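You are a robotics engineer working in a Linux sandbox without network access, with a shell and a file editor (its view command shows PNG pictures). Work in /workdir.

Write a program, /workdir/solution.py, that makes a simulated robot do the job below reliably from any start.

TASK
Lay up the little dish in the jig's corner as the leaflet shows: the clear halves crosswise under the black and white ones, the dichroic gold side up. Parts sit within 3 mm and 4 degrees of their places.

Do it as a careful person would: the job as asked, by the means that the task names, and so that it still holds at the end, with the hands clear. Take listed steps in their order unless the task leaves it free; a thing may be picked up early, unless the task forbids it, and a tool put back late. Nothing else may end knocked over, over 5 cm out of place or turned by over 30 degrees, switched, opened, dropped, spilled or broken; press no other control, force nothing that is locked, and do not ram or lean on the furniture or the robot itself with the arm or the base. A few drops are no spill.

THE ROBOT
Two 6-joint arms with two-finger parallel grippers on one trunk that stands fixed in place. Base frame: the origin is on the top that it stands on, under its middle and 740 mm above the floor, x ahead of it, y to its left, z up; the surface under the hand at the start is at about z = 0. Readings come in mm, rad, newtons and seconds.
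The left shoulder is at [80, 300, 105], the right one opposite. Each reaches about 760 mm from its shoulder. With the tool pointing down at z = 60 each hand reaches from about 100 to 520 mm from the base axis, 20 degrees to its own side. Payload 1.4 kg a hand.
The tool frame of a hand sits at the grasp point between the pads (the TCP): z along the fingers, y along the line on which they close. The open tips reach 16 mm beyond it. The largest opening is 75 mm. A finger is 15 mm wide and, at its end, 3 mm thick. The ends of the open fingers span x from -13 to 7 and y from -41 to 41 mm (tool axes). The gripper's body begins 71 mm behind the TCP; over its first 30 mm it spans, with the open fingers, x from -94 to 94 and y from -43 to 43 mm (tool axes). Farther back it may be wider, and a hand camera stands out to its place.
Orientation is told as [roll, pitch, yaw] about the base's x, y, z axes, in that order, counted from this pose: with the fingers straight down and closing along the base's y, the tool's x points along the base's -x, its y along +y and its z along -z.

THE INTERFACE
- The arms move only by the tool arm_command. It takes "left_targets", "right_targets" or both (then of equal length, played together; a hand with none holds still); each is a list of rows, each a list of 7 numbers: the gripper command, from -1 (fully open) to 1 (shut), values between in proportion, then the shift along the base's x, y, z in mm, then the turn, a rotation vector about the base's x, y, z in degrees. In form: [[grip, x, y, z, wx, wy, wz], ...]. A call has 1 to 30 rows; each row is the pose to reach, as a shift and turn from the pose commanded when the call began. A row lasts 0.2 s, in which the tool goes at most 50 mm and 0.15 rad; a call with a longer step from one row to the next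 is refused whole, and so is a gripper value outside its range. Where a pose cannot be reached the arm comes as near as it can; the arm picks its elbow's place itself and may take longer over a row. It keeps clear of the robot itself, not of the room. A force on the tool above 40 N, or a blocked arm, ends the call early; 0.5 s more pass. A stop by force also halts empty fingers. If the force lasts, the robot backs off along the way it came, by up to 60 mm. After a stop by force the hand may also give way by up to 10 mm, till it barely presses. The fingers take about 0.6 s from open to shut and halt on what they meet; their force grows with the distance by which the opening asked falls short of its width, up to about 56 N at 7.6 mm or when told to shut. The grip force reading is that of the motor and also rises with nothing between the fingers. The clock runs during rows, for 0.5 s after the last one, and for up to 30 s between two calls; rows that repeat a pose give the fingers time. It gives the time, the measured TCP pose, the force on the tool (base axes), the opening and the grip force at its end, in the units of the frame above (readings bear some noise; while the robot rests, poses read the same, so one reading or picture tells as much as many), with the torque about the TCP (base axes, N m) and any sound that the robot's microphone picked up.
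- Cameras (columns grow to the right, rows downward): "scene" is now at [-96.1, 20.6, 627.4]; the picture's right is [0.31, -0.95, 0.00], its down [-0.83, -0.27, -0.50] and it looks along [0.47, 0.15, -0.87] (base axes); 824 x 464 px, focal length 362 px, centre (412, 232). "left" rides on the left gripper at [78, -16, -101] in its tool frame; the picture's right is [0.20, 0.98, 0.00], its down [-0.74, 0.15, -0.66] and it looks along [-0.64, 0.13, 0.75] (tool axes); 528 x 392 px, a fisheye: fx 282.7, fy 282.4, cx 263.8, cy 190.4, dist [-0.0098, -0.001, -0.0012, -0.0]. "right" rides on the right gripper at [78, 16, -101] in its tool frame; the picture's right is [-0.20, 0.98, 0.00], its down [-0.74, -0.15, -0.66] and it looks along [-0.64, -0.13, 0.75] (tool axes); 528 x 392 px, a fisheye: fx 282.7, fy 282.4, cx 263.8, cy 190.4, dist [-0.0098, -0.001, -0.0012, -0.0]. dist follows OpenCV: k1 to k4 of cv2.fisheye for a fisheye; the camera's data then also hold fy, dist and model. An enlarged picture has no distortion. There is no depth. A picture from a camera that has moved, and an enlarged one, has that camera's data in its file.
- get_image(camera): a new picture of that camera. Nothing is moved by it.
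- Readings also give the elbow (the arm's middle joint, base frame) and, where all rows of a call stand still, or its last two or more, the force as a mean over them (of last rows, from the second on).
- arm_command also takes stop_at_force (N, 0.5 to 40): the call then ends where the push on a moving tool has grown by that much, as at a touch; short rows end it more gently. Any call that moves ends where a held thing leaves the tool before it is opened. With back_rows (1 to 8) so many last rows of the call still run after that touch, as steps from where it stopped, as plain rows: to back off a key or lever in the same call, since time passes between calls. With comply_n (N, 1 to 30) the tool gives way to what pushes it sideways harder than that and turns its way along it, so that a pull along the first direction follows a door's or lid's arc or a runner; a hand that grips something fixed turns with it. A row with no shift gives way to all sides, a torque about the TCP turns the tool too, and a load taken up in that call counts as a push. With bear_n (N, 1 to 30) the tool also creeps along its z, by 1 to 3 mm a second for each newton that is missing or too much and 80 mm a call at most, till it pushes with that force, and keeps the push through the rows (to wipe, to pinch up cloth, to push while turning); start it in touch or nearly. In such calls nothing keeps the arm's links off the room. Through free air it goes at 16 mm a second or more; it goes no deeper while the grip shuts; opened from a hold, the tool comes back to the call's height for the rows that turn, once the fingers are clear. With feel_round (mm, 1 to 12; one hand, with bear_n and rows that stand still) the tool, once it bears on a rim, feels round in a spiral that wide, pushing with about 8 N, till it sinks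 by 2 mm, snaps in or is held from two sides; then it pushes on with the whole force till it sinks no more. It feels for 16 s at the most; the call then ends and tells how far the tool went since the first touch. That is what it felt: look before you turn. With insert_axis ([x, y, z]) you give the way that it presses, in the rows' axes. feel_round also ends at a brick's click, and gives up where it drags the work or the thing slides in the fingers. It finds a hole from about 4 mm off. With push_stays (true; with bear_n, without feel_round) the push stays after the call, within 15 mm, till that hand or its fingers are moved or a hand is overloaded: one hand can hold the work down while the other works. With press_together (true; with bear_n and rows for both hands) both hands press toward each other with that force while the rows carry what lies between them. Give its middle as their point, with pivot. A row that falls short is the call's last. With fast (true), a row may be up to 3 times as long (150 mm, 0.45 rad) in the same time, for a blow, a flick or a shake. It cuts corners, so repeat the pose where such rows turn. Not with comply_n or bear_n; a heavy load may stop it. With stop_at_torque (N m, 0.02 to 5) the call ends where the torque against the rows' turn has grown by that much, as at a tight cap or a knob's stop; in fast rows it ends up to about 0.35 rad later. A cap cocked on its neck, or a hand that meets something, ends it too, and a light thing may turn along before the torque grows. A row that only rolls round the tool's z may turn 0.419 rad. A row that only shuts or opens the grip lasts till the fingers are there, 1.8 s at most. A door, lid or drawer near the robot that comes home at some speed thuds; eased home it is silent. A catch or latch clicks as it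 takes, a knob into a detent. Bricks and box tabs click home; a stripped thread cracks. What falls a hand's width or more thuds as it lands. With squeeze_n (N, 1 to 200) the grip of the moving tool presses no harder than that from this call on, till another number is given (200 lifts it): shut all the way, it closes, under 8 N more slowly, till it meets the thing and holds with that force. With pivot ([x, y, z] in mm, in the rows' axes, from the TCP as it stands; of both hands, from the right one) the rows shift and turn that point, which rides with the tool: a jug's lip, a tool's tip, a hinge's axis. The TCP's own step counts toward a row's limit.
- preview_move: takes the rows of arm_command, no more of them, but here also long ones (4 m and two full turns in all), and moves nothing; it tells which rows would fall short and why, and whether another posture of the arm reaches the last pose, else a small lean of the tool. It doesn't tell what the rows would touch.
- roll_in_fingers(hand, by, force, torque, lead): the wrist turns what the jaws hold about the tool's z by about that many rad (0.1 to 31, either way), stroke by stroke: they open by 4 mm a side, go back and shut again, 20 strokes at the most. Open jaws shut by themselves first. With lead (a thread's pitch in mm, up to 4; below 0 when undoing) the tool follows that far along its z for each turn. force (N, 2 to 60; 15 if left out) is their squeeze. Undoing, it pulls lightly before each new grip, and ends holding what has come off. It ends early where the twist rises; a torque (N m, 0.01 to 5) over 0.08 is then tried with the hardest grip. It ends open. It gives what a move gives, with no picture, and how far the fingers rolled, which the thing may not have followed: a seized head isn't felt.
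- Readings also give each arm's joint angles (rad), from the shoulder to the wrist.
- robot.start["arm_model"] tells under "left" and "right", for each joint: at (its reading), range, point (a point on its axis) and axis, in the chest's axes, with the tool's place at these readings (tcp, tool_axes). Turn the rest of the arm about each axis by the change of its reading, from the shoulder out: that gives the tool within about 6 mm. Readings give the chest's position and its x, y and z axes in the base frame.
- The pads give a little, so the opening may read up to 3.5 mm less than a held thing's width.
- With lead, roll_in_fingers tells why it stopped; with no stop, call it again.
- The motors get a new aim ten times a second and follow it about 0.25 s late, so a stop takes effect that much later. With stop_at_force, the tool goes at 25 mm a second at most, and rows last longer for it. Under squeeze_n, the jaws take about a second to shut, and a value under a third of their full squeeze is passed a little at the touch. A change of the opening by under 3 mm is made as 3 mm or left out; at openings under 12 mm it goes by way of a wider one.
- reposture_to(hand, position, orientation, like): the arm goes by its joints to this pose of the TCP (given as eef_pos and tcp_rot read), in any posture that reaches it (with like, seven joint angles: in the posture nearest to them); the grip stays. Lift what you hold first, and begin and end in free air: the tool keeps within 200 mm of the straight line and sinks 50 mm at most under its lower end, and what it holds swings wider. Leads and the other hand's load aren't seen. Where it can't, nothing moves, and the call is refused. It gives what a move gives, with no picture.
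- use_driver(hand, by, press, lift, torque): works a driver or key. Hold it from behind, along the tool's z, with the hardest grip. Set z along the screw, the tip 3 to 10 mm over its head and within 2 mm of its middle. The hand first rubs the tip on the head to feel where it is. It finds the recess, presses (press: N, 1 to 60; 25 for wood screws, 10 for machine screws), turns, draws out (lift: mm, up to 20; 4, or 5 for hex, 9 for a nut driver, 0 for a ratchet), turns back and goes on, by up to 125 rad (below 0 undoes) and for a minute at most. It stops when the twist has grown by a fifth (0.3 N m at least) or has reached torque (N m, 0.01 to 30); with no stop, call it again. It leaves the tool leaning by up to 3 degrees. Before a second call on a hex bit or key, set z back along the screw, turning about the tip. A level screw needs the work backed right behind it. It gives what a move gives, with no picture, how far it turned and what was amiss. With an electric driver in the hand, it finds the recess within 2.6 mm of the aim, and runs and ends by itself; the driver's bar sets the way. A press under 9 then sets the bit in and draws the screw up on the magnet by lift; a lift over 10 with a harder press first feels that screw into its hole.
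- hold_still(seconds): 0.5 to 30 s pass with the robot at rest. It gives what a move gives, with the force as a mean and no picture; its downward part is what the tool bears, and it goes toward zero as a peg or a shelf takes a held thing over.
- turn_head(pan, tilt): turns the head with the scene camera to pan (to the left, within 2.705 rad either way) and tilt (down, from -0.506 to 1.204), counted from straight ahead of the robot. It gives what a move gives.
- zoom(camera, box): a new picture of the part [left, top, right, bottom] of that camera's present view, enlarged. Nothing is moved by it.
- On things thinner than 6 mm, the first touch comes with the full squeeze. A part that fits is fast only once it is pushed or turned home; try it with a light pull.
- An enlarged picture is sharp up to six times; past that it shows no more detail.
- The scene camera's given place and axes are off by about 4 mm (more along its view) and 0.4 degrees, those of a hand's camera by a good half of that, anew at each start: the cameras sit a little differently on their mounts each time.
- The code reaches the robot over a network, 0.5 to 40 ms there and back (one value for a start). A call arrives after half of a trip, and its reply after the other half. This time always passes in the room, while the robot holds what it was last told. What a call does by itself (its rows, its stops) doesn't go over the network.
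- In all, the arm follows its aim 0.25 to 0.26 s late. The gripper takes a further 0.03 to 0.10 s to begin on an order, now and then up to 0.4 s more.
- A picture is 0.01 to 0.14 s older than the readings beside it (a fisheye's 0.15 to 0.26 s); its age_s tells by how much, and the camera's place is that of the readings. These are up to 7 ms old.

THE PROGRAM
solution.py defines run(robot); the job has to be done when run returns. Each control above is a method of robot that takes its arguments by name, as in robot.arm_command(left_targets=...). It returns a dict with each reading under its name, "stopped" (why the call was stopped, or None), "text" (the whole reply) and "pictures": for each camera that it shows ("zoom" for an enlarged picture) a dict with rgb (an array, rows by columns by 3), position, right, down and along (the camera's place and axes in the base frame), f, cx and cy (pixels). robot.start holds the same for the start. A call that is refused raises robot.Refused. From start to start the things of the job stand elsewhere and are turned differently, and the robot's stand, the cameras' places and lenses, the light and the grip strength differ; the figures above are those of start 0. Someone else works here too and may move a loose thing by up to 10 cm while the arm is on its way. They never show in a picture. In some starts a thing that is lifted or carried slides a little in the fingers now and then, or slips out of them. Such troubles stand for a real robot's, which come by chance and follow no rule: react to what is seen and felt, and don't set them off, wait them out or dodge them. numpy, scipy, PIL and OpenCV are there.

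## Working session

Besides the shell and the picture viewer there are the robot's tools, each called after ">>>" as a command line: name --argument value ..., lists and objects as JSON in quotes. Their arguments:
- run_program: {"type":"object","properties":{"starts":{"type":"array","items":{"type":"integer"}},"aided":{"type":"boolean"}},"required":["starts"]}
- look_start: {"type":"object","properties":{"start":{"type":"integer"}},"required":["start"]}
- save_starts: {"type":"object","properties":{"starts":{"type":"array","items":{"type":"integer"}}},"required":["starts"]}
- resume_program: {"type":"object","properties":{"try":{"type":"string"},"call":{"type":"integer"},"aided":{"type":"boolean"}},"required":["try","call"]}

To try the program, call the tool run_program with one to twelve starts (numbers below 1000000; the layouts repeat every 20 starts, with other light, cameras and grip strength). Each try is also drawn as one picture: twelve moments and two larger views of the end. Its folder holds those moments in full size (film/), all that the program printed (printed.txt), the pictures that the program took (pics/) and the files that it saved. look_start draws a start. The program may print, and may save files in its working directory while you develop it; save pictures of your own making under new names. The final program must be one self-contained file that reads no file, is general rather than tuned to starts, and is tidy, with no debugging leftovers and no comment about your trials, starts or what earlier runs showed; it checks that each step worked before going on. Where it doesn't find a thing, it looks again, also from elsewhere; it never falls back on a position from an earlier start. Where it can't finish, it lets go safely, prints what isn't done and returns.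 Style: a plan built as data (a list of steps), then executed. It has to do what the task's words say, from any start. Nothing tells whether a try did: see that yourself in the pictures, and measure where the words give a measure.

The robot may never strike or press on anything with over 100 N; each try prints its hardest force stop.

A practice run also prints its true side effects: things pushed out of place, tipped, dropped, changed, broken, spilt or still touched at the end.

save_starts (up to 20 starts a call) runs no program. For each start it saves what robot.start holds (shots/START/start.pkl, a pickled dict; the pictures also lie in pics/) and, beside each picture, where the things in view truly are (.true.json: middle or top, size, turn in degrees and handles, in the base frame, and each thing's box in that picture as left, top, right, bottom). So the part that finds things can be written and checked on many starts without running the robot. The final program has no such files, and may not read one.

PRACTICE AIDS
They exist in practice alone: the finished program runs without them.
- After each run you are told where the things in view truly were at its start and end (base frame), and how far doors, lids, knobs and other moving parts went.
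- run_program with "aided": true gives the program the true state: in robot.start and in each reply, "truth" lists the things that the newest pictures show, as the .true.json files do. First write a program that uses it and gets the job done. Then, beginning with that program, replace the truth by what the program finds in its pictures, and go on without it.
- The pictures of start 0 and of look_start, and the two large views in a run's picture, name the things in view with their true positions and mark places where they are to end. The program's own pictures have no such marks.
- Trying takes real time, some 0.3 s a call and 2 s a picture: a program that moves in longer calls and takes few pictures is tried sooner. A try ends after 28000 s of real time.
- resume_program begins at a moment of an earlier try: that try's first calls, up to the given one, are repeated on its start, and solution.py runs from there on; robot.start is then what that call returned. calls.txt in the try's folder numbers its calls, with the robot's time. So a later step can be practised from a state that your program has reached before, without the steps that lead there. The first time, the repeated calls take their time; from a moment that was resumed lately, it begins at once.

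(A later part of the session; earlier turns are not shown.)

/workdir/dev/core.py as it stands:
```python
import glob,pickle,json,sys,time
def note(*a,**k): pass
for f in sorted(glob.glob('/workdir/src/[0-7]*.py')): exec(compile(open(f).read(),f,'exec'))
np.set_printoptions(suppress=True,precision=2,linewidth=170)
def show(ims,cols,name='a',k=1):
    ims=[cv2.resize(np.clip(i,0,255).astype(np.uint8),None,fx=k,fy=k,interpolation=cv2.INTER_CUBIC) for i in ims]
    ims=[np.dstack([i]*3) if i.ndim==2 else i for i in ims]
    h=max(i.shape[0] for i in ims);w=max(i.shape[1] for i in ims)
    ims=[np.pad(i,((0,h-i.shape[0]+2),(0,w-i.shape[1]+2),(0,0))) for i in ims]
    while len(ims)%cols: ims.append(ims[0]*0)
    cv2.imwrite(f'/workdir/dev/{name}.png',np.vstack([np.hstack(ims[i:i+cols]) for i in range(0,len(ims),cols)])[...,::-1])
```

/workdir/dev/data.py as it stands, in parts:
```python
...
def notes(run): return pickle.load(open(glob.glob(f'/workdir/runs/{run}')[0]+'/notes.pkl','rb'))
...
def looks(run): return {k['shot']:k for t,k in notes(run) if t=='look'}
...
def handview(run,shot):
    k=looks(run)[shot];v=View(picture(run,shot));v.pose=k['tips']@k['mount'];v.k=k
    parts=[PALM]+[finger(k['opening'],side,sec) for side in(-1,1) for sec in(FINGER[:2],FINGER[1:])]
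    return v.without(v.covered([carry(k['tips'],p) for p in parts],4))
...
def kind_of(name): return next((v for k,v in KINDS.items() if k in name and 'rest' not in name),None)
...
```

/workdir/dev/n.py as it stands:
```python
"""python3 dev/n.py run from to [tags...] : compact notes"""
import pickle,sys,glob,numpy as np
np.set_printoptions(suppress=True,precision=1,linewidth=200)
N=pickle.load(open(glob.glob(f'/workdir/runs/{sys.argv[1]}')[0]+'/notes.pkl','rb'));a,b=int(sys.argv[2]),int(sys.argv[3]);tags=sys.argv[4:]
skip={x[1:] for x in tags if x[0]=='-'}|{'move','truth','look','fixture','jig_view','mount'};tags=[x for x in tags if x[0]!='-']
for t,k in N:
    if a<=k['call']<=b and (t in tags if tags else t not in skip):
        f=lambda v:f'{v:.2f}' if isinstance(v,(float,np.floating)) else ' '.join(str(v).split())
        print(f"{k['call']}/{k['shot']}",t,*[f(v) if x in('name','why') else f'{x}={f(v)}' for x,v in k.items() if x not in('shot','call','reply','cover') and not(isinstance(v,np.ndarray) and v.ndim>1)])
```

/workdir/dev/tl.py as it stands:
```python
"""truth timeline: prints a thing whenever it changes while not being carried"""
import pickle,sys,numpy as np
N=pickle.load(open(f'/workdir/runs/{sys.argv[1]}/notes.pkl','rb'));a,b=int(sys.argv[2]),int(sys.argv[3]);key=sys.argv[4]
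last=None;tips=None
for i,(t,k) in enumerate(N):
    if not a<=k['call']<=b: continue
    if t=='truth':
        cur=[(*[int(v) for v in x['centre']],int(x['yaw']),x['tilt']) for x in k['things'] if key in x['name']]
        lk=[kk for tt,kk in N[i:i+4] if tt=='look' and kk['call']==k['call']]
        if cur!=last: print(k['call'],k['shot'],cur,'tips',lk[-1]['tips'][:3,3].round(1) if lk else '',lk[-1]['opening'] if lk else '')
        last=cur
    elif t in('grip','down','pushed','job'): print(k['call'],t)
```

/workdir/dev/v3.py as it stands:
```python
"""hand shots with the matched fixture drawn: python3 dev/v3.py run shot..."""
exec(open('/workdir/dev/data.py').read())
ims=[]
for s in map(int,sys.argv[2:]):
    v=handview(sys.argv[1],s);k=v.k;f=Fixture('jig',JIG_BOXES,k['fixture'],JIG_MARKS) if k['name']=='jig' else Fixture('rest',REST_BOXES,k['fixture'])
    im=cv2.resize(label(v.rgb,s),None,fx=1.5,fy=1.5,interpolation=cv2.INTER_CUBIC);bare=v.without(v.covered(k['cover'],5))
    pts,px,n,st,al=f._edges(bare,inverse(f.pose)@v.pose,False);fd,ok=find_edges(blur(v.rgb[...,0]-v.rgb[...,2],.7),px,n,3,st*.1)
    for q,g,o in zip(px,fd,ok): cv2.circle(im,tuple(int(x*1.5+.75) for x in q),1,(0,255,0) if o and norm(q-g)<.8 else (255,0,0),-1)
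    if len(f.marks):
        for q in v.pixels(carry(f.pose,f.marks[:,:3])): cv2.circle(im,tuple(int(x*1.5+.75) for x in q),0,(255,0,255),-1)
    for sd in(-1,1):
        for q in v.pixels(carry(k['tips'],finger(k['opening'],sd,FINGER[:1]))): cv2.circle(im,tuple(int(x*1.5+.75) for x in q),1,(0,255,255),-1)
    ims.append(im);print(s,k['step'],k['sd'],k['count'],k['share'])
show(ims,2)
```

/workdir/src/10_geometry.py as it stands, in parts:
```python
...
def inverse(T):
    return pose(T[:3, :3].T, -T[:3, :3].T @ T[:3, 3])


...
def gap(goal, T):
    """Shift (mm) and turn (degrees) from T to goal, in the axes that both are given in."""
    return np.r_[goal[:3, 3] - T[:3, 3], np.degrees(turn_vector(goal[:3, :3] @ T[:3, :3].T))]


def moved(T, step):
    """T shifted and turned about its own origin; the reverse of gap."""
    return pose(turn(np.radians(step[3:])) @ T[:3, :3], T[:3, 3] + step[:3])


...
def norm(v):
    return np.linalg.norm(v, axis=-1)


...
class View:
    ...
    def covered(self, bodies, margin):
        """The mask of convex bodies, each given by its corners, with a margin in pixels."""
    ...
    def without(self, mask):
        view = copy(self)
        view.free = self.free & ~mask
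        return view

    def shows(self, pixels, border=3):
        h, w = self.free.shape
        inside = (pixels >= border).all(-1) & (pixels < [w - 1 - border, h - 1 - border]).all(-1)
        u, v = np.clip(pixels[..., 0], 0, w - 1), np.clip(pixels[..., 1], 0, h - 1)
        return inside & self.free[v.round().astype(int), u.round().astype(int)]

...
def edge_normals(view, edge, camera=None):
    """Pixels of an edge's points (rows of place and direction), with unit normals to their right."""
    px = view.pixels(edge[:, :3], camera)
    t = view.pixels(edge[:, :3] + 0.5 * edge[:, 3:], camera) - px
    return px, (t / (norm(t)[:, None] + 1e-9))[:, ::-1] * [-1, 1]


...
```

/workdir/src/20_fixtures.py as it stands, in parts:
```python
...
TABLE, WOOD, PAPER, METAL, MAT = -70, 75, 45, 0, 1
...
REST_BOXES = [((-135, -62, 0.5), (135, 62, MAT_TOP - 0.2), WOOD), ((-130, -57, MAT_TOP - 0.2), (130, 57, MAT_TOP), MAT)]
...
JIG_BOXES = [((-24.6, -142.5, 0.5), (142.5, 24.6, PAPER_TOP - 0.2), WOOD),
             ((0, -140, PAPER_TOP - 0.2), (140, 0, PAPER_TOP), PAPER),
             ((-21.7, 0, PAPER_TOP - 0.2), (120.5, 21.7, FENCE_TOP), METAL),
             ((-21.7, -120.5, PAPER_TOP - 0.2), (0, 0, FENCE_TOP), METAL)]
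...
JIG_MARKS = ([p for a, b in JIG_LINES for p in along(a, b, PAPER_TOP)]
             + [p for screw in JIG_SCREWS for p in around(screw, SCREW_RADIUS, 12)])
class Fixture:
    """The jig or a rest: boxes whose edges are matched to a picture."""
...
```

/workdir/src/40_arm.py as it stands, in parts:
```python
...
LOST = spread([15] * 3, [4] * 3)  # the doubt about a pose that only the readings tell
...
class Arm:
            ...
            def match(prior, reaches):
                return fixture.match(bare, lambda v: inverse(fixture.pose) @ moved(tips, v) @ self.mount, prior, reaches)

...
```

View /workdir/dev/a.png

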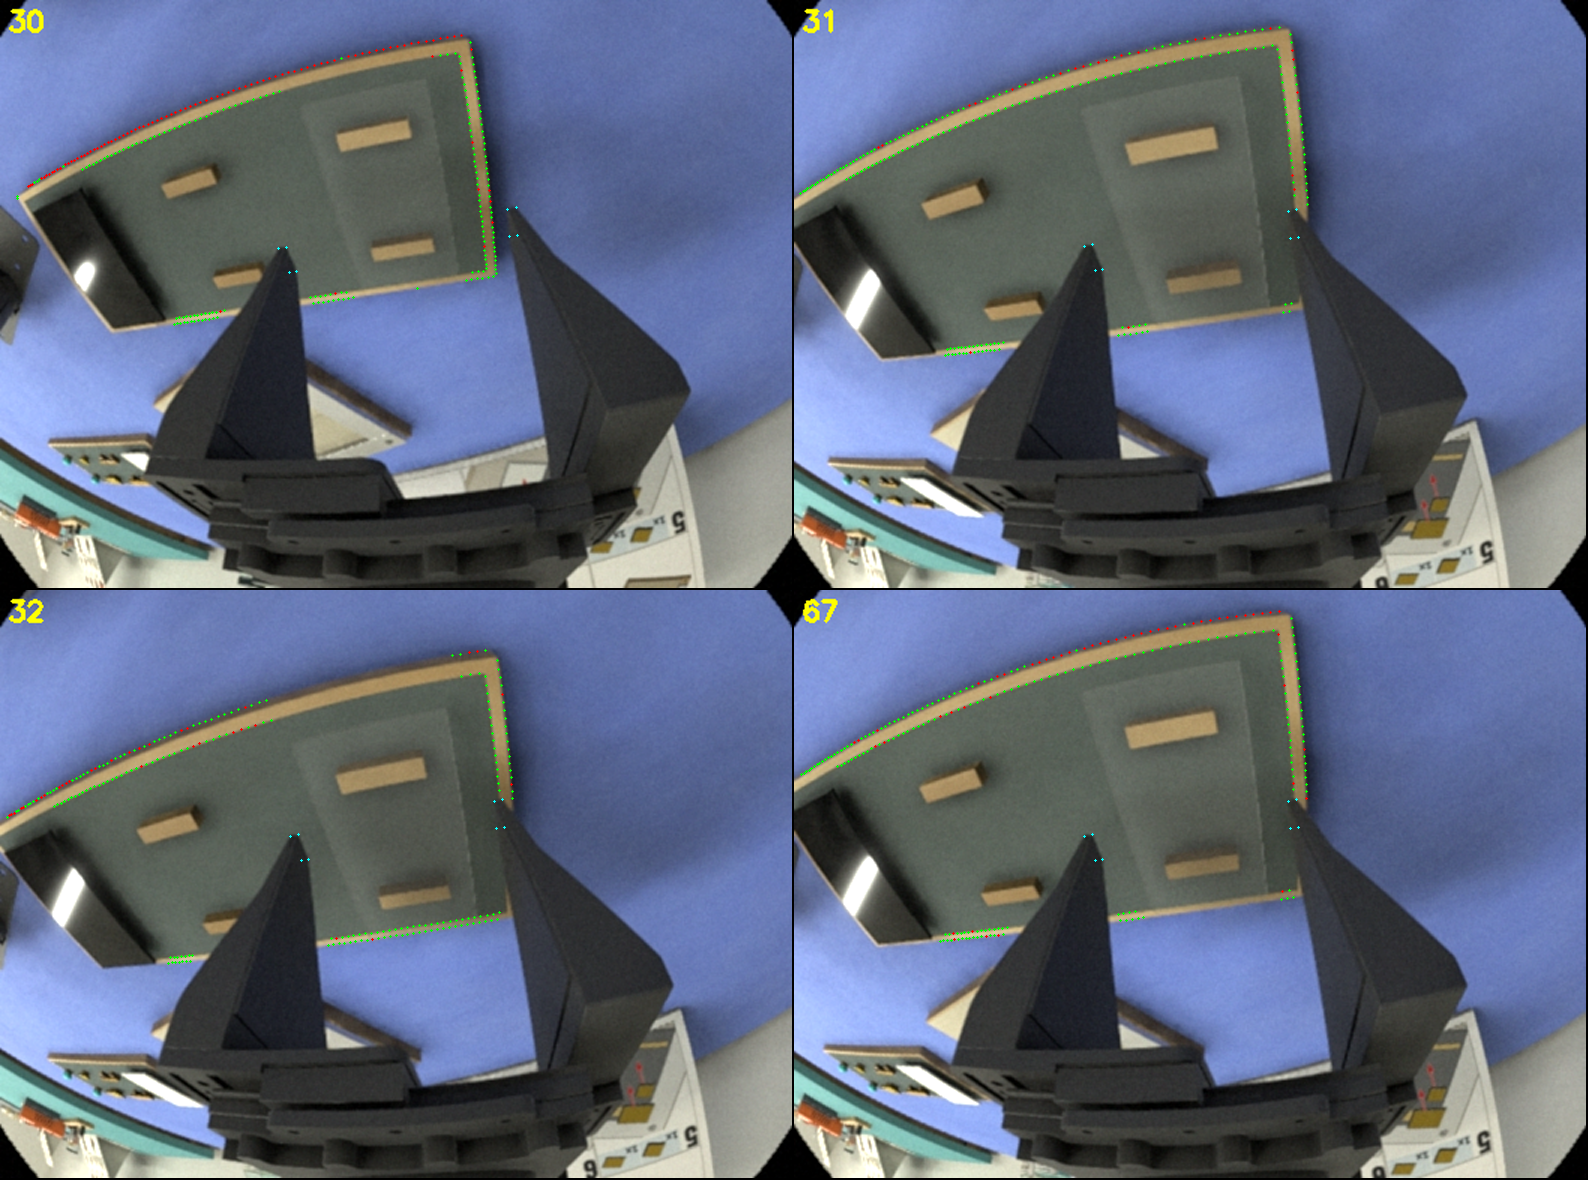

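```bash
cd /workdir && cat dev/data.py; cat > dev/t32.py <<'EOF'
exec(open('/workdir/dev/data.py').read())
v=handview('017_start47',30)
np.set_printoptions(precision=0,suppress=True,linewidth=220)
for col in (120,200,280):
    c=v.rgb[:90,col-1:col+2].mean(1); w=c[:,0]-c[:,2]; k=w.argmax()
    print(col,k); print(c[max(0,k-12):k+12].T)
im=cv2.resize(v.rgb[10:90,180:330],None,fx=8,fy=8,interpolation=cv2.INTER_NEAREST)
show([im],1)
EOF
python3 dev/t32.py
```

```text
exec(open('/workdir/dev/core.py').read())
import os,functools
@functools.lru_cache(None)
def notes(run): return pickle.load(open(glob.glob(f'/workdir/runs/{run}')[0]+'/notes.pkl','rb'))
@functools.lru_cache(None)
def files(run): return sorted([f for f in glob.glob(f'/workdir/runs/{run}/pics/*.png') if not os.path.basename(f).startswith('000')],key=lambda f:int(os.path.basename(f).split('_')[0]))
def picture(run,shot):
    f=files(run)[shot-1];d=json.load(open(f[:-4]+'.json'));d['rgb']=cv2.imread(f)[...,::-1].copy();return d
def looks(run): return {k['shot']:k for t,k in notes(run) if t=='look'}
def truth(run,shot): return ([k['things'] for t,k in notes(run) if t=='truth' and k['shot']==shot]+[[]])[0]
def handview(run,shot):
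    k=looks(run)[shot];v=View(picture(run,shot));v.pose=k['tips']@k['mount'];v.k=k
    parts=[PALM]+[finger(k['opening'],side,sec) for side in(-1,1) for sec in(FINGER[:2],FINGER[1:])]
    return v.without(v.covered([carry(k['tips'],p) for p in parts],4))
def label(im,t):
    im=np.clip(im*(170/np.percentile(im,85)),0,255).astype(np.uint8).copy();cv2.putText(im,str(t),(5,20),0,.6,(255,255,0),2);return im
def tpose(x): 
    T=flat(*x['centre'][:2],x['yaw']+(90 if x['size'][1]>x['size'][0] else 0),x['foot_top_z'][0]);return T
def true_frame(run,F,kind):
    """maps the true base frame to mine, by way of a fixture"""
    if kind=='jig':
        J=F;x0=min((390,340),key=lambda v:abs(v-J[0,3]));y0=round(J[1,3]/50)*50
        return J@inverse(flat(x0,y0,-90))
    rs=[x for t,k in notes(run) if t=='truth' for x in k['things'] if 'rest' in x['name'] and norm(np.array(x['centre'][:2])-F[:2,3])<30]
    return pose(position=(*(F[:2,3]-rs[0]['centre'][:2]),0)) if rs else np.eye(4)
def reg(run,shot,J,kind='jig'):
    fx=Fixture(kind,JIG_BOXES,J,JIG_MARKS) if kind=='jig' else Fixture(kind,REST_BOXES,J)
    v=View(picture(run,shot));x,c,n,sh=fx.match(v,lambda y:inverse(J)@moved(v.pose,y),spread([4]*3,[.4]*3),(8,4,3,3),1.6);v.pose=moved(v.pose,x);return v
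KINDS={'clear':CLEAR,'black':BLACK,'white':WHITE,'broad':BROAD,'slim':SLIM,'oblong':OBLONG,'square':SQUARE,'pebble':PEBBLE}
def kind_of(name): return next((v for k,v in KINDS.items() if k in name and 'rest' not in name),None)
def fixtures(run):
    F=[]
    for t,k in notes(run):
        if t=='fixture' and k['count']>80 and k['share']>.2:
            if k['name']=='jig': F.append(Fixture('jig',JIG_BOXES,flat(*k['at'],k['yaw'])@flat(-58.95,58.95),JIG_MARKS))
            else: F.append(Fixture('rest',REST_BOXES,flat(*k['at'],k['yaw'])))
    out=[]
    for f in F:
        if all(norm(f.centre-g.centre)>100 for g in out): out.append(f)
    return out[:3]
def err(T,U,kind):
    return np.r_[T[:3,3]-U[:3,3],0 if kind.is_round else wrap(yaw_of(T)-yaw_of(U),kind.period),tilt_of(T)]
@functools.lru_cache(None)
def world(run):
    F=fixtures(run);things=[x for t,k in notes(run) if t=='truth' for x in k['things']]
    for f in F[1:]:
        G=true_frame(run,f.pose,'rest');seen={}
        for x in things:
            kd=kind_of(x['name'])
            if kd and x['foot_top_z'][0]==19 and x['tilt']==0 and f.distance(np.array(x['centre']))<0:
                same=seen.setdefault(kd,[])
                if len(same)<(2 if kd in(CLEAR,PEBBLE) else 1) and all(norm(T[:2,3]-(G@tpose(x))[:2,3])>40 for T in same): same.append(G@tpose(x))
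        f.ribs=[(inverse(f.pose)@w,s) for kd,Ts in seen.items() for T in Ts for w,s in kd.ribs_under(T)]
    return F
def blank_of(run):
    k=[k for t,k in notes(run) if t=='first' and k['name']=='jig']
    return reg(run,k[0]['shot'] if k else 4,world(run)[0].pose)
def truth_pose(x,G):
    kd=kind_of(x['name']);T=G@tpose(x);T[2,3]=sum(x['foot_top_z'])/2-kd.size[2]/2;return T
def anyview(run,shot):
    if shot in looks(run): return handview(run,shot)
    v=View(picture(run,shot));jv=[k for t,k in notes(run) if t=='jig_view' and k['shot']==shot]
    if jv: v.pose=jv[0]['pose']
    return v
def enhanced(v,T,half=(85,60),g=.5):
    im,seen=v.top_view(np.log(v.rgb[...,0]+6),T,half,g);return (np.clip(128+(blur(im,.7)-blur(im,10))*900,0,255)*(.5+.5*seen))[::-1]
120 80
[[ 69.  68.  67.  66.  68.  72.  77.  90. 117. 138. 150. 153. 154. 154. 144. 116.  89.  75.  71.  74.  73.  72.]
 [ 79.  78.  76.  73.  73.  73.  72.  78. 100. 120. 130. 135. 134. 135. 128. 108.  87.  78.  78.  82.  81.  81.]
 [115. 112. 109. 104.  97.  86.  73.  67.  77.  88.  94.  94.  94.  98.  95.  82.  70.  68.  69.  72.  73.  73.]]
200 53
[[ 62.  58.  57.  55.  59.  67.  77.  91. 119. 137. 143. 143. 145. 143. 139. 124.  93.  76.  72.  70.  70.  71.  70.  71.]
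 [ 72.  68.  66.  63.  63.  66.  68.  77. 101. 116. 122. 121. 123. 123. 121. 110.  90.  78.  77.  77.  78.  78.  75.  75.]
 [105. 100.  94.  89.  83.  74.  65.  63.  75.  83.  86.  83.  85.  86.  87.  83.  70.  67.  70.  70.  70.  70.  68.  68.]]
280 34
[[ 64.  60.  55.  53.  53.  58.  60.  68.  88. 118. 135. 136. 136. 135. 137. 135. 121.  91.  73.  70.  70.  70.  71.  70.]
 [ 74.  71.  65.  62.  59.  60.  58.  60.  75.  99. 114. 114. 112. 112. 114. 114. 106.  85.  75.  75.  76.  77.  77.  76.]
 [110. 105.  97.  92.  87.  81.  67.  56.  59.  73.  79.  75.  74.  74.  76.  80.  80.  67.  63.  68.  69.  70.  70.  69.]]
```

View /workdir/dev/a.png

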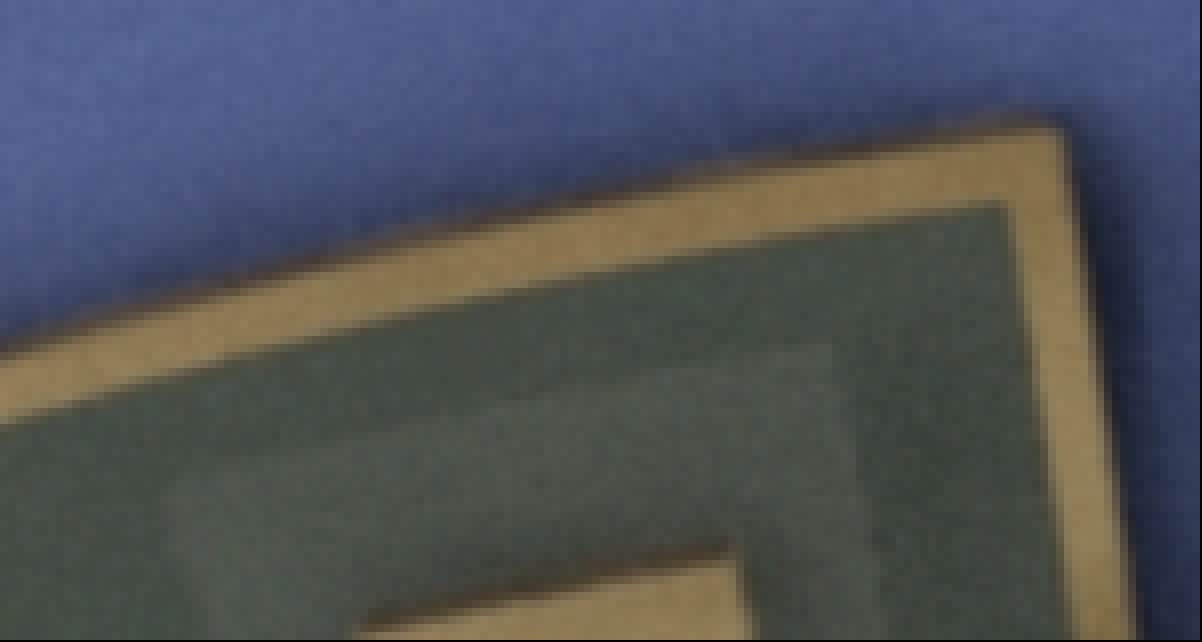

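```bash
cd /workdir && cat dev/t30.py dev/t31.py dev/core.py dev/ed.py
```

```text
"""refits hand looks from the LOST prior about the pose before the look: python3 dev/t30.py glob every"""
exec(open('/workdir/dev/data.py').read())
np.set_printoptions(precision=1)
for d in sorted(glob.glob('runs/'+sys.argv[1])):
    run=os.path.basename(d);R=[]
    for s,k in list(looks(run).items())[::int(sys.argv[2])]:
        v=handview(run,s);f=Fixture('jig',JIG_BOXES,k['fixture'],JIG_MARKS) if k['name']=='jig' else Fixture('rest',REST_BOXES,k['fixture'])
        bare=v.without(v.covered(k['cover'],5));tips=k['tips']
        x,c,n,sh=f.match(bare,lambda y:inverse(f.pose)@moved(tips,y)@k['mount'],LOST,(40,30,20,12,6,4,3,3))
        sd=np.sqrt(np.diag(c))[:3].max();R.append((k['name']=='jig',norm(x[:3]),k['count'],n,k['share'],sh,k['sd'][:3].max(),sd))
        if k['name']=='jig' and (norm(x[:3])>1.5 or sh<.6): print(' ',run,s,x,k['count'],n,'%.2f %.2f sd %.1f %.1f'%(k['share'],sh,k['sd'][:3].max(),sd))
    R=np.array(R);np.set_printoptions(precision=2);print(run,'jig',R[R[:,0]==1,1:].mean(0),'rest',R[R[:,0]==0,1:].mean(0));np.set_printoptions(precision=1)
"""convergence of hand looks from random starts: python3 dev/t31.py glob every"""
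exec(open('/workdir/dev/data.py').read())
np.set_printoptions(precision=1);rng=np.random.default_rng(1);REACH=eval(sys.argv[3]) if len(sys.argv)>3 else (40,30,20,12,6,4,3,3)
A=[];t0=time.time()
for d in sorted(glob.glob('runs/'+sys.argv[1])):
    run=os.path.basename(d)
    for s,k in [(s,k) for s,k in looks(run).items() if k['name']=='jig' and k['count']>60][::int(sys.argv[2])]:
        v=handview(run,s);f=Fixture('jig',JIG_BOXES,k['fixture'],JIG_MARKS);bare=v.without(v.covered(k['cover'],5));out=[]
        for i in range(4):
            tips=moved(k['tips'],rng.normal(0,1,6)*[6,6,5,2,2,2]*(i>0))
            x,c,n,sh=f.match(bare,lambda y:inverse(f.pose)@moved(tips,y)@k['mount'],LOST,REACH);out.append((n,sh,moved(tips,x)))
        best=max(out,key=lambda o:o[0]);e=[norm(gap(o[2],best[2])[:3]) for o in out];A+=e[1:]
        if max(e)>1.5: print(run,s,[(o[0],round(o[1],2),round(float(x),1)) for o,x in zip(out,e)])
A=np.array(A);print(len(A),(A>1).mean(),(A>2).mean(),np.median(A),(time.time()-t0)/len(A))
import glob,pickle,json,sys,time
def note(*a,**k): pass
for f in sorted(glob.glob('/workdir/src/[0-7]*.py')): exec(compile(open(f).read(),f,'exec'))
np.set_printoptions(suppress=True,precision=2,linewidth=170)
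def show(ims,cols,name='a',k=1):
    ims=[cv2.resize(np.clip(i,0,255).astype(np.uint8),None,fx=k,fy=k,interpolation=cv2.INTER_CUBIC) for i in ims]
    ims=[np.dstack([i]*3) if i.ndim==2 else i for i in ims]
    h=max(i.shape[0] for i in ims);w=max(i.shape[1] for i in ims)
    ims=[np.pad(i,((0,h-i.shape[0]+2),(0,w-i.shape[1]+2),(0,0))) for i in ims]
    while len(ims)%cols: ims.append(ims[0]*0)
    cv2.imwrite(f'/workdir/dev/{name}.png',np.vstack([np.hstack(ims[i:i+cols]) for i in range(0,len(ims),cols)])[...,::-1])
def sub(f,a,b,n=1):
    s=open(f).read();assert s.count(a)>=1,(f,a);open(f,'w').write(s.replace(a,b,n))
def between(f,a,b,new):
    s=open(f).read();i=s.index(a);j=s.index(b,i) if b else len(s);open(f,'w').write(s[:i]+new+s[j:])
G,F,S,K,A,P,B,W,J=['/workdir/src/'+n+'.py' for n in '10_geometry 20_fixtures 25_survey 30_kinematics 40_arm 50_pieces 55_bench 60_work 70_job'.split()]
```

```bash
cd /workdir && cat > dev/t33.py <<'EOF'
"""agreement of independent fits of neighbouring hand looks: python3 dev/t33.py glob [patch]"""
exec(open('/workdir/dev/data.py').read())
if len(sys.argv)>2: exec(open(sys.argv[2]).read())
D={'jig':[],'rest':[]};SH={'jig':[],'rest':[]};X={'jig':[],'rest':[]}
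for d in sorted(glob.glob('runs/'+sys.argv[1])):
    run=os.path.basename(d);last=None
    for i,(s,k) in enumerate(looks(run).items()):
        if k['name']=='jig' and (i//4)%4: last=None;continue
        v=handview(run,s);f=Fixture('jig',JIG_BOXES,k['fixture'],JIG_MARKS) if k['name']=='jig' else Fixture('rest',REST_BOXES,k['fixture'])
        bare=v.without(v.covered(k['cover'],5));tips=k['tips']
        x,c,n,sh=f.match(bare,lambda y:inverse(f.pose)@moved(tips,y)@k['mount'],LOST,(20,12,6,4,3,3))
        SH[k['name']].append(sh);X[k['name']].append(x)
        if last and last[0]['shot']==s-1 and last[0]['side']==k['side'] and norm(gap(tips,last[0]['tips']))<45 and n>50: D[k['name']].append(k['step']+x-last[1])
        last=(k,x)
for n in D:
    A=np.array(D[n]);e=np.c_[norm(A[:,:2]),abs(A[:,2]),norm(A[:,3:5])]
    print(n,len(A),'mean',e.mean(0),'p90',np.percentile(e,90,0),'max',e.max(0),'share %.2f'%np.mean(SH[n]),'shift',np.mean(X[n],0)[2].round(2))
EOF
cat > dev/p1.py <<'EOF'
FAR=float(os.environ.get('FAR',3.5))
def _cast(self, origin, rays):
    rays = np.where(np.abs(rays) < 1e-9, 1e-9, rays)[:, None]
    a, b = (self.low - origin) / rays, (self.high - origin) / rays
    enter, leave = np.minimum(a, b).max(-1), np.maximum(a, b).min(-1)
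    depth = np.where((enter <= leave) & (enter > 0), enter, np.inf)
    box, depth = depth.argmin(1), depth.min(1)
    hit=np.isfinite(depth)
    side = hit & (origin[2] + np.where(hit,depth,0) * rays[:, 0, 2] < self.high[box, 2] - 0.25)
    return np.where(hit, self.stuff[box], TABLE), depth, side
def _edges(self, view, camera, outline_only):
    px, normals = edge_normals(view, self.edges, camera)
    keep = view.shows(px, 4)
    points, px, normals = self.edges[keep, :3], px[keep], normals[keep]
    eye = camera[:3, 3]
    far_a, a, b, far_b = (self._cast(eye, view.rays(px + k * normals, camera))[0] for k in (-2.5, -0.2, 0.2, 2.5))
    sa,s0,s1,sb=(self._cast(eye, view.rays(px + k * normals, camera))[2] for k in (-FAR, -0.5, 0.5, FAR))
    reach, step = norm(points - eye), b - a
    keep = (self._cast(eye, (points - eye) / reach[:, None])[1] > reach - 0.3) & (np.abs(step) > 25)
    alone = (np.maximum(np.abs(far_a - a), np.abs(far_b - b)) <= 0.3 * np.abs(step)) & (not outline_only)
    alone &= (sa==s0)&(sb==s1)
    keep &= alone | (a == TABLE) | (b == TABLE)
    return points[keep], px[keep], normals[keep] * np.sign(step[keep])[:, None], np.abs(step[keep]), alone[keep]
Fixture._cast=_cast;Fixture._edges=_edges
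EOF
(time python3 dev/t33.py '01[67]_*' > /tmp/a.txt) 2>&1 | grep real & python3 dev/t33.py '01[67]_*' dev/p1.py; wait; cat /tmp/a.txt
```

```text
real	0m32.154s
jig 77 mean [0.77 0.39 0.21] p90 [1.32 0.86 0.4 ] max [2.64 1.82 1.06] share 0.81 shift -0.12
rest 166 mean [1.04 0.79 0.6 ] p90 [2.03 1.98 1.42] max [6.03 5.56 5.18] share 0.87 shift -1.49
jig 77 mean [0.73 0.46 0.23] p90 [1.22 1.05 0.49] max [2.64 1.93 1.  ] share 0.78 shift 0.0
rest 166 mean [1.11 0.78 0.58] p90 [2.06 2.11 1.42] max [14.54  8.17  6.09] share 0.85 shift -0.31
```

```bash
cd /workdir && cat dev/heldz.py; python3 dev/heldz.py '017_*' | head -70
```

```text
"""true minus assumed height of the piece in the fingers, with the doubt at the pick"""
exec(open('/workdir/dev/data.py').read())
np.set_printoptions(precision=1)
for d in sorted(glob.glob(f'/workdir/runs/{sys.argv[1]}')):
    run=os.path.basename(d);N=notes(run);out=[]
    for i,(t,k) in enumerate(N):
        if t=='look': lk=k
        if t=='truth': tr=k
        if t=='gripped': pl=lk
        if t=='move' and k['last'][0]==1: tr1=tr;lk1=lk
        if t=='released' and k['at'][2]<27 and pl['name']=='rest':
            kd=kind_of(k['name']);c=[x for x in tr1['things'] if kind_of(x['name']) is kd]
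            if not c: continue
            x=min(c,key=lambda x:norm(np.array(x['centre'][:2])-lk1['tips'][:2,3]));z=sum(x['foot_top_z'])/2-kd.size[2]/2
            T=inverse(pl['fixture'])@pl['tips']
            print(run,k['name'][:6].ljust(6),pl['shot'],'dz %.1f'%(z-k['at'][2]),'sd',pl['sd'],'n',pl['count'],'in rest',T[:2,3].round(),round(yaw_of(T)))
017_start37 clear  14 dz -0.0 sd [0.2 0.6 0.1 0.2 0.1 0.1] n 246 in rest [1. 1.] 90
017_start40 clear  14 dz 1.3 sd [0.1 0.7 0.1 0.3 0.2 0.1] n 185 in rest [0. 1.] 89
017_start40 clear  30 dz 2.0 sd [0.1 0.4 0.6 0.2 0.3 0.1] n 151 in rest [90.  1.] 90
017_start40 black  45 dz 2.4 sd [0.1 0.2 0.5 0.2 0.3 0.1] n 230 in rest [-88.  -1.] 90
017_start40 white  69 dz 0.8 sd [0.2 0.1 0.7 0.3 0.4 0.1] n 167 in rest [100.  -1.] -90
017_start40 broad  86 dz 0.9 sd [1.4 2.6 0.5 0.3 0.6 0.1] n 162 in rest [ 18. -30.] 1
017_start40 slim b 94 dz -0.6 sd [1.4 2.6 0.8 0.3 0.6 0.1] n 143 in rest [18. 31.] 0
017_start40 oblong 101 dz 0.1 sd [0.6 0.8 0.4 0.2 0.4 0.1] n 124 in rest [-52. -29.] 0
017_start40 square 108 dz 1.8 sd [0.2 0.2 0.3 0.1 0.1 0.1] n 367 in rest [-51.  31.] 90
017_start40 pebble 116 dz 4.3 sd [0.1 0.3 1.2 0.3 0.3 0.1] n 175 in rest [-108.  -29.] -118
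017_start40 pebble 127 dz 0.1 sd [0.1 0.1 1.1 0.3 0.3 0. ] n 279 in rest [-107.   30.] 107
017_start46 clear  13 dz 1.0 sd [0.1 0.8 0.2 0.3 0.2 0.1] n 198 in rest [-0.  0.] 90
017_start46 clear  30 dz 1.3 sd [0.1 0.4 0.5 0.2 0.3 0.1] n 156 in rest [90.  1.] 90
017_start46 black  45 dz 1.8 sd [0.1 0.2 0.6 0.1 0.3 0.1] n 207 in rest [-90.  -1.] 90
017_start46 white  61 dz 1.7 sd [0.1 0.2 0.6 0.2 0.3 0.1] n 204 in rest [100.   0.] 90
017_start46 broad  85 dz 1.6 sd [0.7 1.8 0.9 0.3 0.6 0.1] n 141 in rest [ 22. -30.] 0
017_start46 slim b 92 dz -0.1 sd [0.8 2.3 0.6 0.3 0.7 0.1] n 144 in rest [17. 29.] 0
017_start46 oblong 106 dz -2.3 sd [ 5.  14.6  0.8  0.2  0.7  0.1] n 179 in rest [-59. -37.] -178
017_start46 square 115 dz -1.5 sd [0.3 0.2 1.2 0.4 0.9 0.1] n 177 in rest [-55.  30.] 180
017_start46 pebble 126 dz -0.1 sd [0.2 0.1 0.2 0.2 0.3 0.1] n 227 in rest [-109.  -30.] 161
017_start46 pebble 135 dz 1.7 sd [0.1 0.2 0.6 0.4 0.4 0.1] n 160 in rest [-109.   30.] 161
017_start47 clear  16 dz 0.9 sd [0.3 0.6 0.1 0.2 0.2 0.1] n 152 in rest [-0. -1.] 90
017_start47 clear  70 dz 1.7 sd [0.2 0.2 0.6 0.2 0.3 0.1] n 159 in rest [91.  2.] 91
017_start47 black  123 dz -0.5 sd [0.2 0.1 0.5 0.2 0.2 0.1] n 202 in rest [-91.  -0.] -91
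017_start47 white  141 dz 2.4 sd [0.2 0.2 0.6 0.2 0.3 0.1] n 181 in rest [100.  -0.] 90
017_start47 broad  174 dz 0.0 sd [0.9 2.8 0.8 0.3 0.6 0.1] n 138 in rest [ 21. -30.] 1
017_start47 slim b 184 dz 1.0 sd [0.8 2.  0.7 0.3 0.7 0.1] n 152 in rest [18. 31.] 0
017_start47 oblong 208 dz -0.6 sd [0.3 1.  0.7 0.2 0.5 0.1] n 147 in rest [-52. -33.] 1
017_start47 square 215 dz 0.6 sd [0.1 0.4 0.3 0.1 0.1 0.1] n 329 in rest [-51.  30.] 91
017_start47 pebble 223 dz 3.6 sd [0.2 0.2 0.6 0.4 0.3 0.1] n 191 in rest [-107.   30.] 154
017_start47 pebble 240 dz -0.2 sd [0.2 0.1 0.2 0.2 0.3 0.1] n 270 in rest [-109.  -30.] 154
```

```bash
cd /workdir && cat > dev/t34.py <<'EOF'
"""error of the refitted hand height at picks from the rests: python3 dev/t34.py glob [patch]"""
exec(open('/workdir/dev/data.py').read())
if len(sys.argv)>2: exec(open(sys.argv[2]).read())
R=[]
for d in sorted(glob.glob(f'/workdir/runs/{sys.argv[1]}')):
    run=os.path.basename(d);N=notes(run);L=[]
    for i,(t,k) in enumerate(N):
        if t=='look': lk=k;L.append(k)
        if t=='truth': tr=k
        if t=='gripped': pl=lk
        if t=='move' and k['last'][0]==1: tr1=tr;lk1=lk
        if t=='released' and k['at'][2]<27 and pl['name']=='rest' and lk1['name']=='jig':
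            kd=kind_of(k['name']);c=[x for x in tr1['things'] if kind_of(x['name']) is kd]
            if not c: continue
            x=min(c,key=lambda x:norm(np.array(x['centre'][:2])-lk1['tips'][:2,3]));z=sum(x['foot_top_z'])/2-kd.size[2]/2
            v=handview(run,pl['shot']);q=v.k;f=Fixture('rest',REST_BOXES,q['fixture']);bare=v.without(v.covered(q['cover'],5))
            x,c,n,sh=f.match(bare,lambda y:inverse(f.pose)@moved(q['tips'],y)@q['mount'],LOST,(20,12,6,4,3,3))
            R.append((z-k['at'][2],z-k['at'][2]+x[2],sh))
R=np.array(R);print(len(R),'logged %.2f +- %.2f, refit %.2f +- %.2f'%(R[:,0].mean(),R[:,0].std(),R[:,1].mean(),R[:,1].std()),np.percentile(R[:,1],[0,5,25,50,75,95,100]))
EOF
python3 dev/t34.py '01[367]_*' & python3 dev/t34.py '01[367]_*' dev/p1.py; wait;  FAR=2.5 python3 dev/t34.py '01[367]_*' dev/p1.py & FAR=5 python3 dev/t34.py '01[367]_*' dev/p1.py; wait
```

```text
75 logged 0.89 +- 1.92, refit 0.20 +- 2.35 [-10.33  -2.2   -1.01   0.04   1.09   3.88   8.09]
75 logged 0.89 +- 1.92, refit -0.68 +- 2.02 [-10.54  -3.08  -1.79  -0.58   0.19   1.51   8.09]
75 logged 0.89 +- 1.92, refit -0.35 +- 1.97 [-10.29  -2.64  -1.35  -0.19   0.76   1.68   8.09]
75 logged 0.89 +- 1.92, refit -0.72 +- 2.02 [-10.54  -3.12  -1.79  -0.58   0.17   1.51   8.09]
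```

```bash
cd /workdir && python3 dev/tl.py 017_start40 150 230 white; cut -c1-200 runs/017_start40/notes.txt | awk '$1>168 && $1<235' | grep -v -e steer -e fixture -e jig_view; python3 dev/tl.py 017_start47 445 600 broad | head -30;  python3 dev/tl.py 017_start47 535 600 oblong | head
```

```text
150 53 [(175, 15, 21, -62, 0)] tips  
150 pushed
161 pushed
194 69 [(175, 15, 21, -62, 1)] tips  
196 69 [(174, 16, 49, -62, 1)] tips  
197 69 [(345, 146, 57, 90, 1)] tips  
199 70 [(335, 166, 30, 90, 1)] tips  
201 71 [(335, 167, 30, 90, 1)] tips  
203 72 [(335, 168, 22, 90, 1)] tips  
205 73 [(335, 168, 17, 90, 0)] tips  
217 77 [(335, 175, 17, 90, 0)] tips  
217 pushed
228 80 [(340, 175, 16, 90, 0)] tips  
228 pushed
229 80 [(340, 175, 17, 90, 0)] tips  
170 confirm name=white half pro=0.28 contra=0.72 d=[ 2.8 -2.6  0.   0.  -0.   0.5]
170 search name=white half radius=12 pro=1.00 contra=0.00 at=[177.3  22.   19. ] yaw=-152.56 tilt=0.03
173 confirm name=white half pro=0.97 contra=0.03 d=[-0.7  1.3  0.   0.   0.  -1. ]
175 confirm name=white half pro=0.91 contra=0.09 d=[-0.6  0.6 -0.   0.   0.  -0.5]
175 search name=white half radius=12 pro=0.93 contra=0.07 at=[174.3  24.3  19. ] yaw=-151.39 tilt=0.04
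175 TROUBLE why=the white half has moved
183 search name=white half radius=85 pro=1.00 contra=0.00 at=[180.3  13.7  19. ] yaw=27.71 tilt=0.04
184 confirm name=black half pro=1.00 contra=0.00 d=[ 0.1 -0.   0.   0.  -0.   0.1]
184 state errors=[('cle', 0.0, 0.0, 0.0), ('cle', 0.0, 0.0, 0.0), ('bla', 0.0, 0.0, 0.1)]
184 grasp name=white half side=left shift=0 angle=0 gap=8.00 lean=0 foot=0.00 at=[180.3  13.7  19. ] to=[340.4 163.8  15. ]
188 confirm name=white half pro=0.99 contra=0.01 d=[ 1.5  1.1 -0.   0.  -0.   0.1]
191 confirm name=white half pro=0.99 contra=0.01 d=[ 0.2  0.   0.  -0.   0.  -0.2]
195 gripped name=white half opening=49.40 off=[ 0.6 -0.6  1.8] tips=-1.76
198 load name=white half pro=0.62 contra=0.01 d=[ 0.4 -0.1 -0.3 -0.  -0.6 -0.1]
200 load name=white half pro=0.46 contra=0.16 d=[ 0.2 -0.  -0.2 -0.   1.4 -0.1]
202 load name=white half pro=0.46 contra=0.17 d=[ 0.1 -0.  -0.1 -0.   0.2 -0.1]
205 released name=white half at=[ 83.6 -56.2  19.7] tips=17.43
209 confirm name=white half pro=1.00 contra=0.00 d=[ 0.4  0.7 -0.  -0.   0.  -0.1]
209 confirm name=black half pro=1.00 contra=0.00 d=[-0.1  0.  -0.  -0.   0.  -0. ]
209 state errors=[('cle', 0.0, 0.0, 0.0), ('cle', 0.0, 0.0, 0.0), ('bla', 0.0, 0.0, 0.1), ('whi', 7.4, 5.4, 0.0)]
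217 pushed name=white half side=left way=7.43 tips=13.25 want=44.11 got=44.30 yielded=2.66
228 pushed name=white half side=left way=5.41 tips=12.30 want=39.54 got=39.90 yielded=3.42
233 confirm name=white half pro=0.98 contra=0.02 d=[ 0.3  0.2  0.   0.  -0.1 -0.1]
233 confirm name=black half pro=0.99 contra=0.01 d=[-0.2 -0.1  0.   0.   0.   0.9]
233 state errors=[('cle', 0.0, 0.0, 0.0), ('cle', 0.0, 0.0, 0.0), ('bla', 0.0, 0.0, 1.0), ('whi', 0.0, 0.0, -0.1)]
233 grasp name=broad bar side=left shift=0 angle=0 gap=8.00 lean=0 foot=0.00 at=[244.9 -45.1  19. ] to=[382.5 222.8  18. ]
445 154 [(326, -525, 21, -109, 0)] tips  
455 158 [(325, -524, 21, -109, 1)] tips  
457 158 [(325, -524, 21, -109, 0)] tips  
489 174 [(325, -525, 21, -108, 0)] tips  
491 174 [(324, -524, 49, -108, 0)] tips  
492 174 [(372, -168, 58, -90, 1)] tips  
493 174 [(371, -168, 55, -90, 1)] tips  
495 175 [(374, -173, 32, -90, 1)] tips  
497 176 [(375, -176, 29, -90, 1)] tips  
499 177 [(377, -176, 24, -90, 0)] tips  
500 177 [(376, -176, 21, -90, 0)] tips  
502 178 [(376, -177, 21, -90, 0)] tips  
504 178 [(377, -176, 23, -90, 0)] tips  
507 179 [(375, -176, 23, -90, 0)] tips  
509 180 [(375, -175, 20, -90, 0)] tips  
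535 187 [] tips  
539 189 [(303, -591, 21, -109, 0)] tips [ 282.5 -597.5   61.9] 75.0
548 192 [(305, -592, 21, -108, 0)] tips  
550 192 [(305, -591, 21, -108, 0)] tips  
585 208 [(304, -591, 21, -107, 0)] tips  
587 208 [(304, -590, 47, -107, 0)] tips  
588 208 [(342, -166, 58, -90, 1)] tips  
590 209 [(351, -176, 30, -90, 1)] tips  
592 210 [(350, -176, 21, -90, 1)] tips  
594 211 [(350, -176, 20, -90, 0)] tips  
```

```bash
cd /workdir && python3 dev/n.py 017_start40 165 195 look; python3 dev/n.py 017_start47 443 460 -steer | cut -c1-220;  python3 dev/n.py 017_start47 537 551 -steer | cut -c1-220
```

```text
170/58 look side=left rest step=[-5.9 25. 5. 2.1 -2.5 0.1] sd=[1.2 1.2 0.9 0.3 0.5 0.1] count=284 share=0.88 opening=74.80
173/59 look side=left rest step=[ 0.2 1.7 0.8 0.2 -0.6 -0.4] sd=[0.8 1.3 0.9 0.3 0.4 0.1] count=193 share=0.80 opening=65.70
175/60 look side=left rest step=[-0.1 0.9 0.5 0.2 -0.3 -0. ] sd=[0.7 1.2 0.8 0.3 0.4 0.1] count=183 share=0.76 opening=65.70
188/67 look side=left rest step=[ 5.8 -10.1 -4.4 -1.6 3. 0.2] sd=[0.2 0.3 0.6 0.3 0.2 0.1] count=262 share=0.73 opening=74.80
191/68 look side=left rest step=[ 1.1 -0.1 -0.1 -0. -0.1 -0.1] sd=[0.2 0.2 0.7 0.3 0.4 0.1] count=196 share=0.68 opening=65.90
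193/69 look side=left rest step=[ 0.3 0.1 -0.1 -0. 0. -0.1] sd=[0.2 0.1 0.7 0.3 0.4 0.1] count=167 share=0.63 opening=65.90
444/154 confirm broad bar pro=1.00 contra=0.00 d=[ 1.1 -0.2 -0. 0. 0. -0.1]
447/155 confirm broad bar pro=1.00 contra=0.00 d=[ 0.4 0.6 -0. 0. -0. -0. ]
456/158 gripped broad bar opening=11.10 off=[ 1. -0.9 -0.9] tips=0.95
457/158 TROUBLE the broad bar slipped out of the fingers
458/158 released broad bar at=[372.5 -65.7 33.5] tips=34.50
539/189 confirm oblong pro=1.00 contra=0.00 d=[ 0.8 -0.5 -0. 0. 0. 0.8]
542/190 confirm oblong pro=1.00 contra=0.00 d=[ 0.3 0.2 0. 0. -0. -0. ]
549/192 gripped oblong opening=20.40 off=[-0.7 2.2 -1.5] tips=1.46
550/192 TROUBLE the oblong slipped out of the fingers
551/192 released oblong at=[440.4 -87.1 43.6] tips=45.14
```

```bash
cd /workdir && python3 dev/v3.py 017_start40 58 60 67 69
```

```text
58 [-5.85 25.01  5.04  2.13 -2.45  0.13] [1.22 1.22 0.87 0.32 0.54 0.08] 284 0.8847352024922118
60 [-0.14  0.95  0.46  0.19 -0.34 -0.03] [0.67 1.16 0.77 0.27 0.4  0.08] 183 0.756198347107438
67 [  5.83 -10.14  -4.39  -1.55   2.99   0.23] [0.24 0.3  0.65 0.27 0.21 0.08] 262 0.7318435754189944
69 [ 0.27  0.11 -0.1  -0.02  0.01 -0.06] [0.2  0.12 0.74 0.25 0.38 0.08] 167 0.6349809885931559
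```

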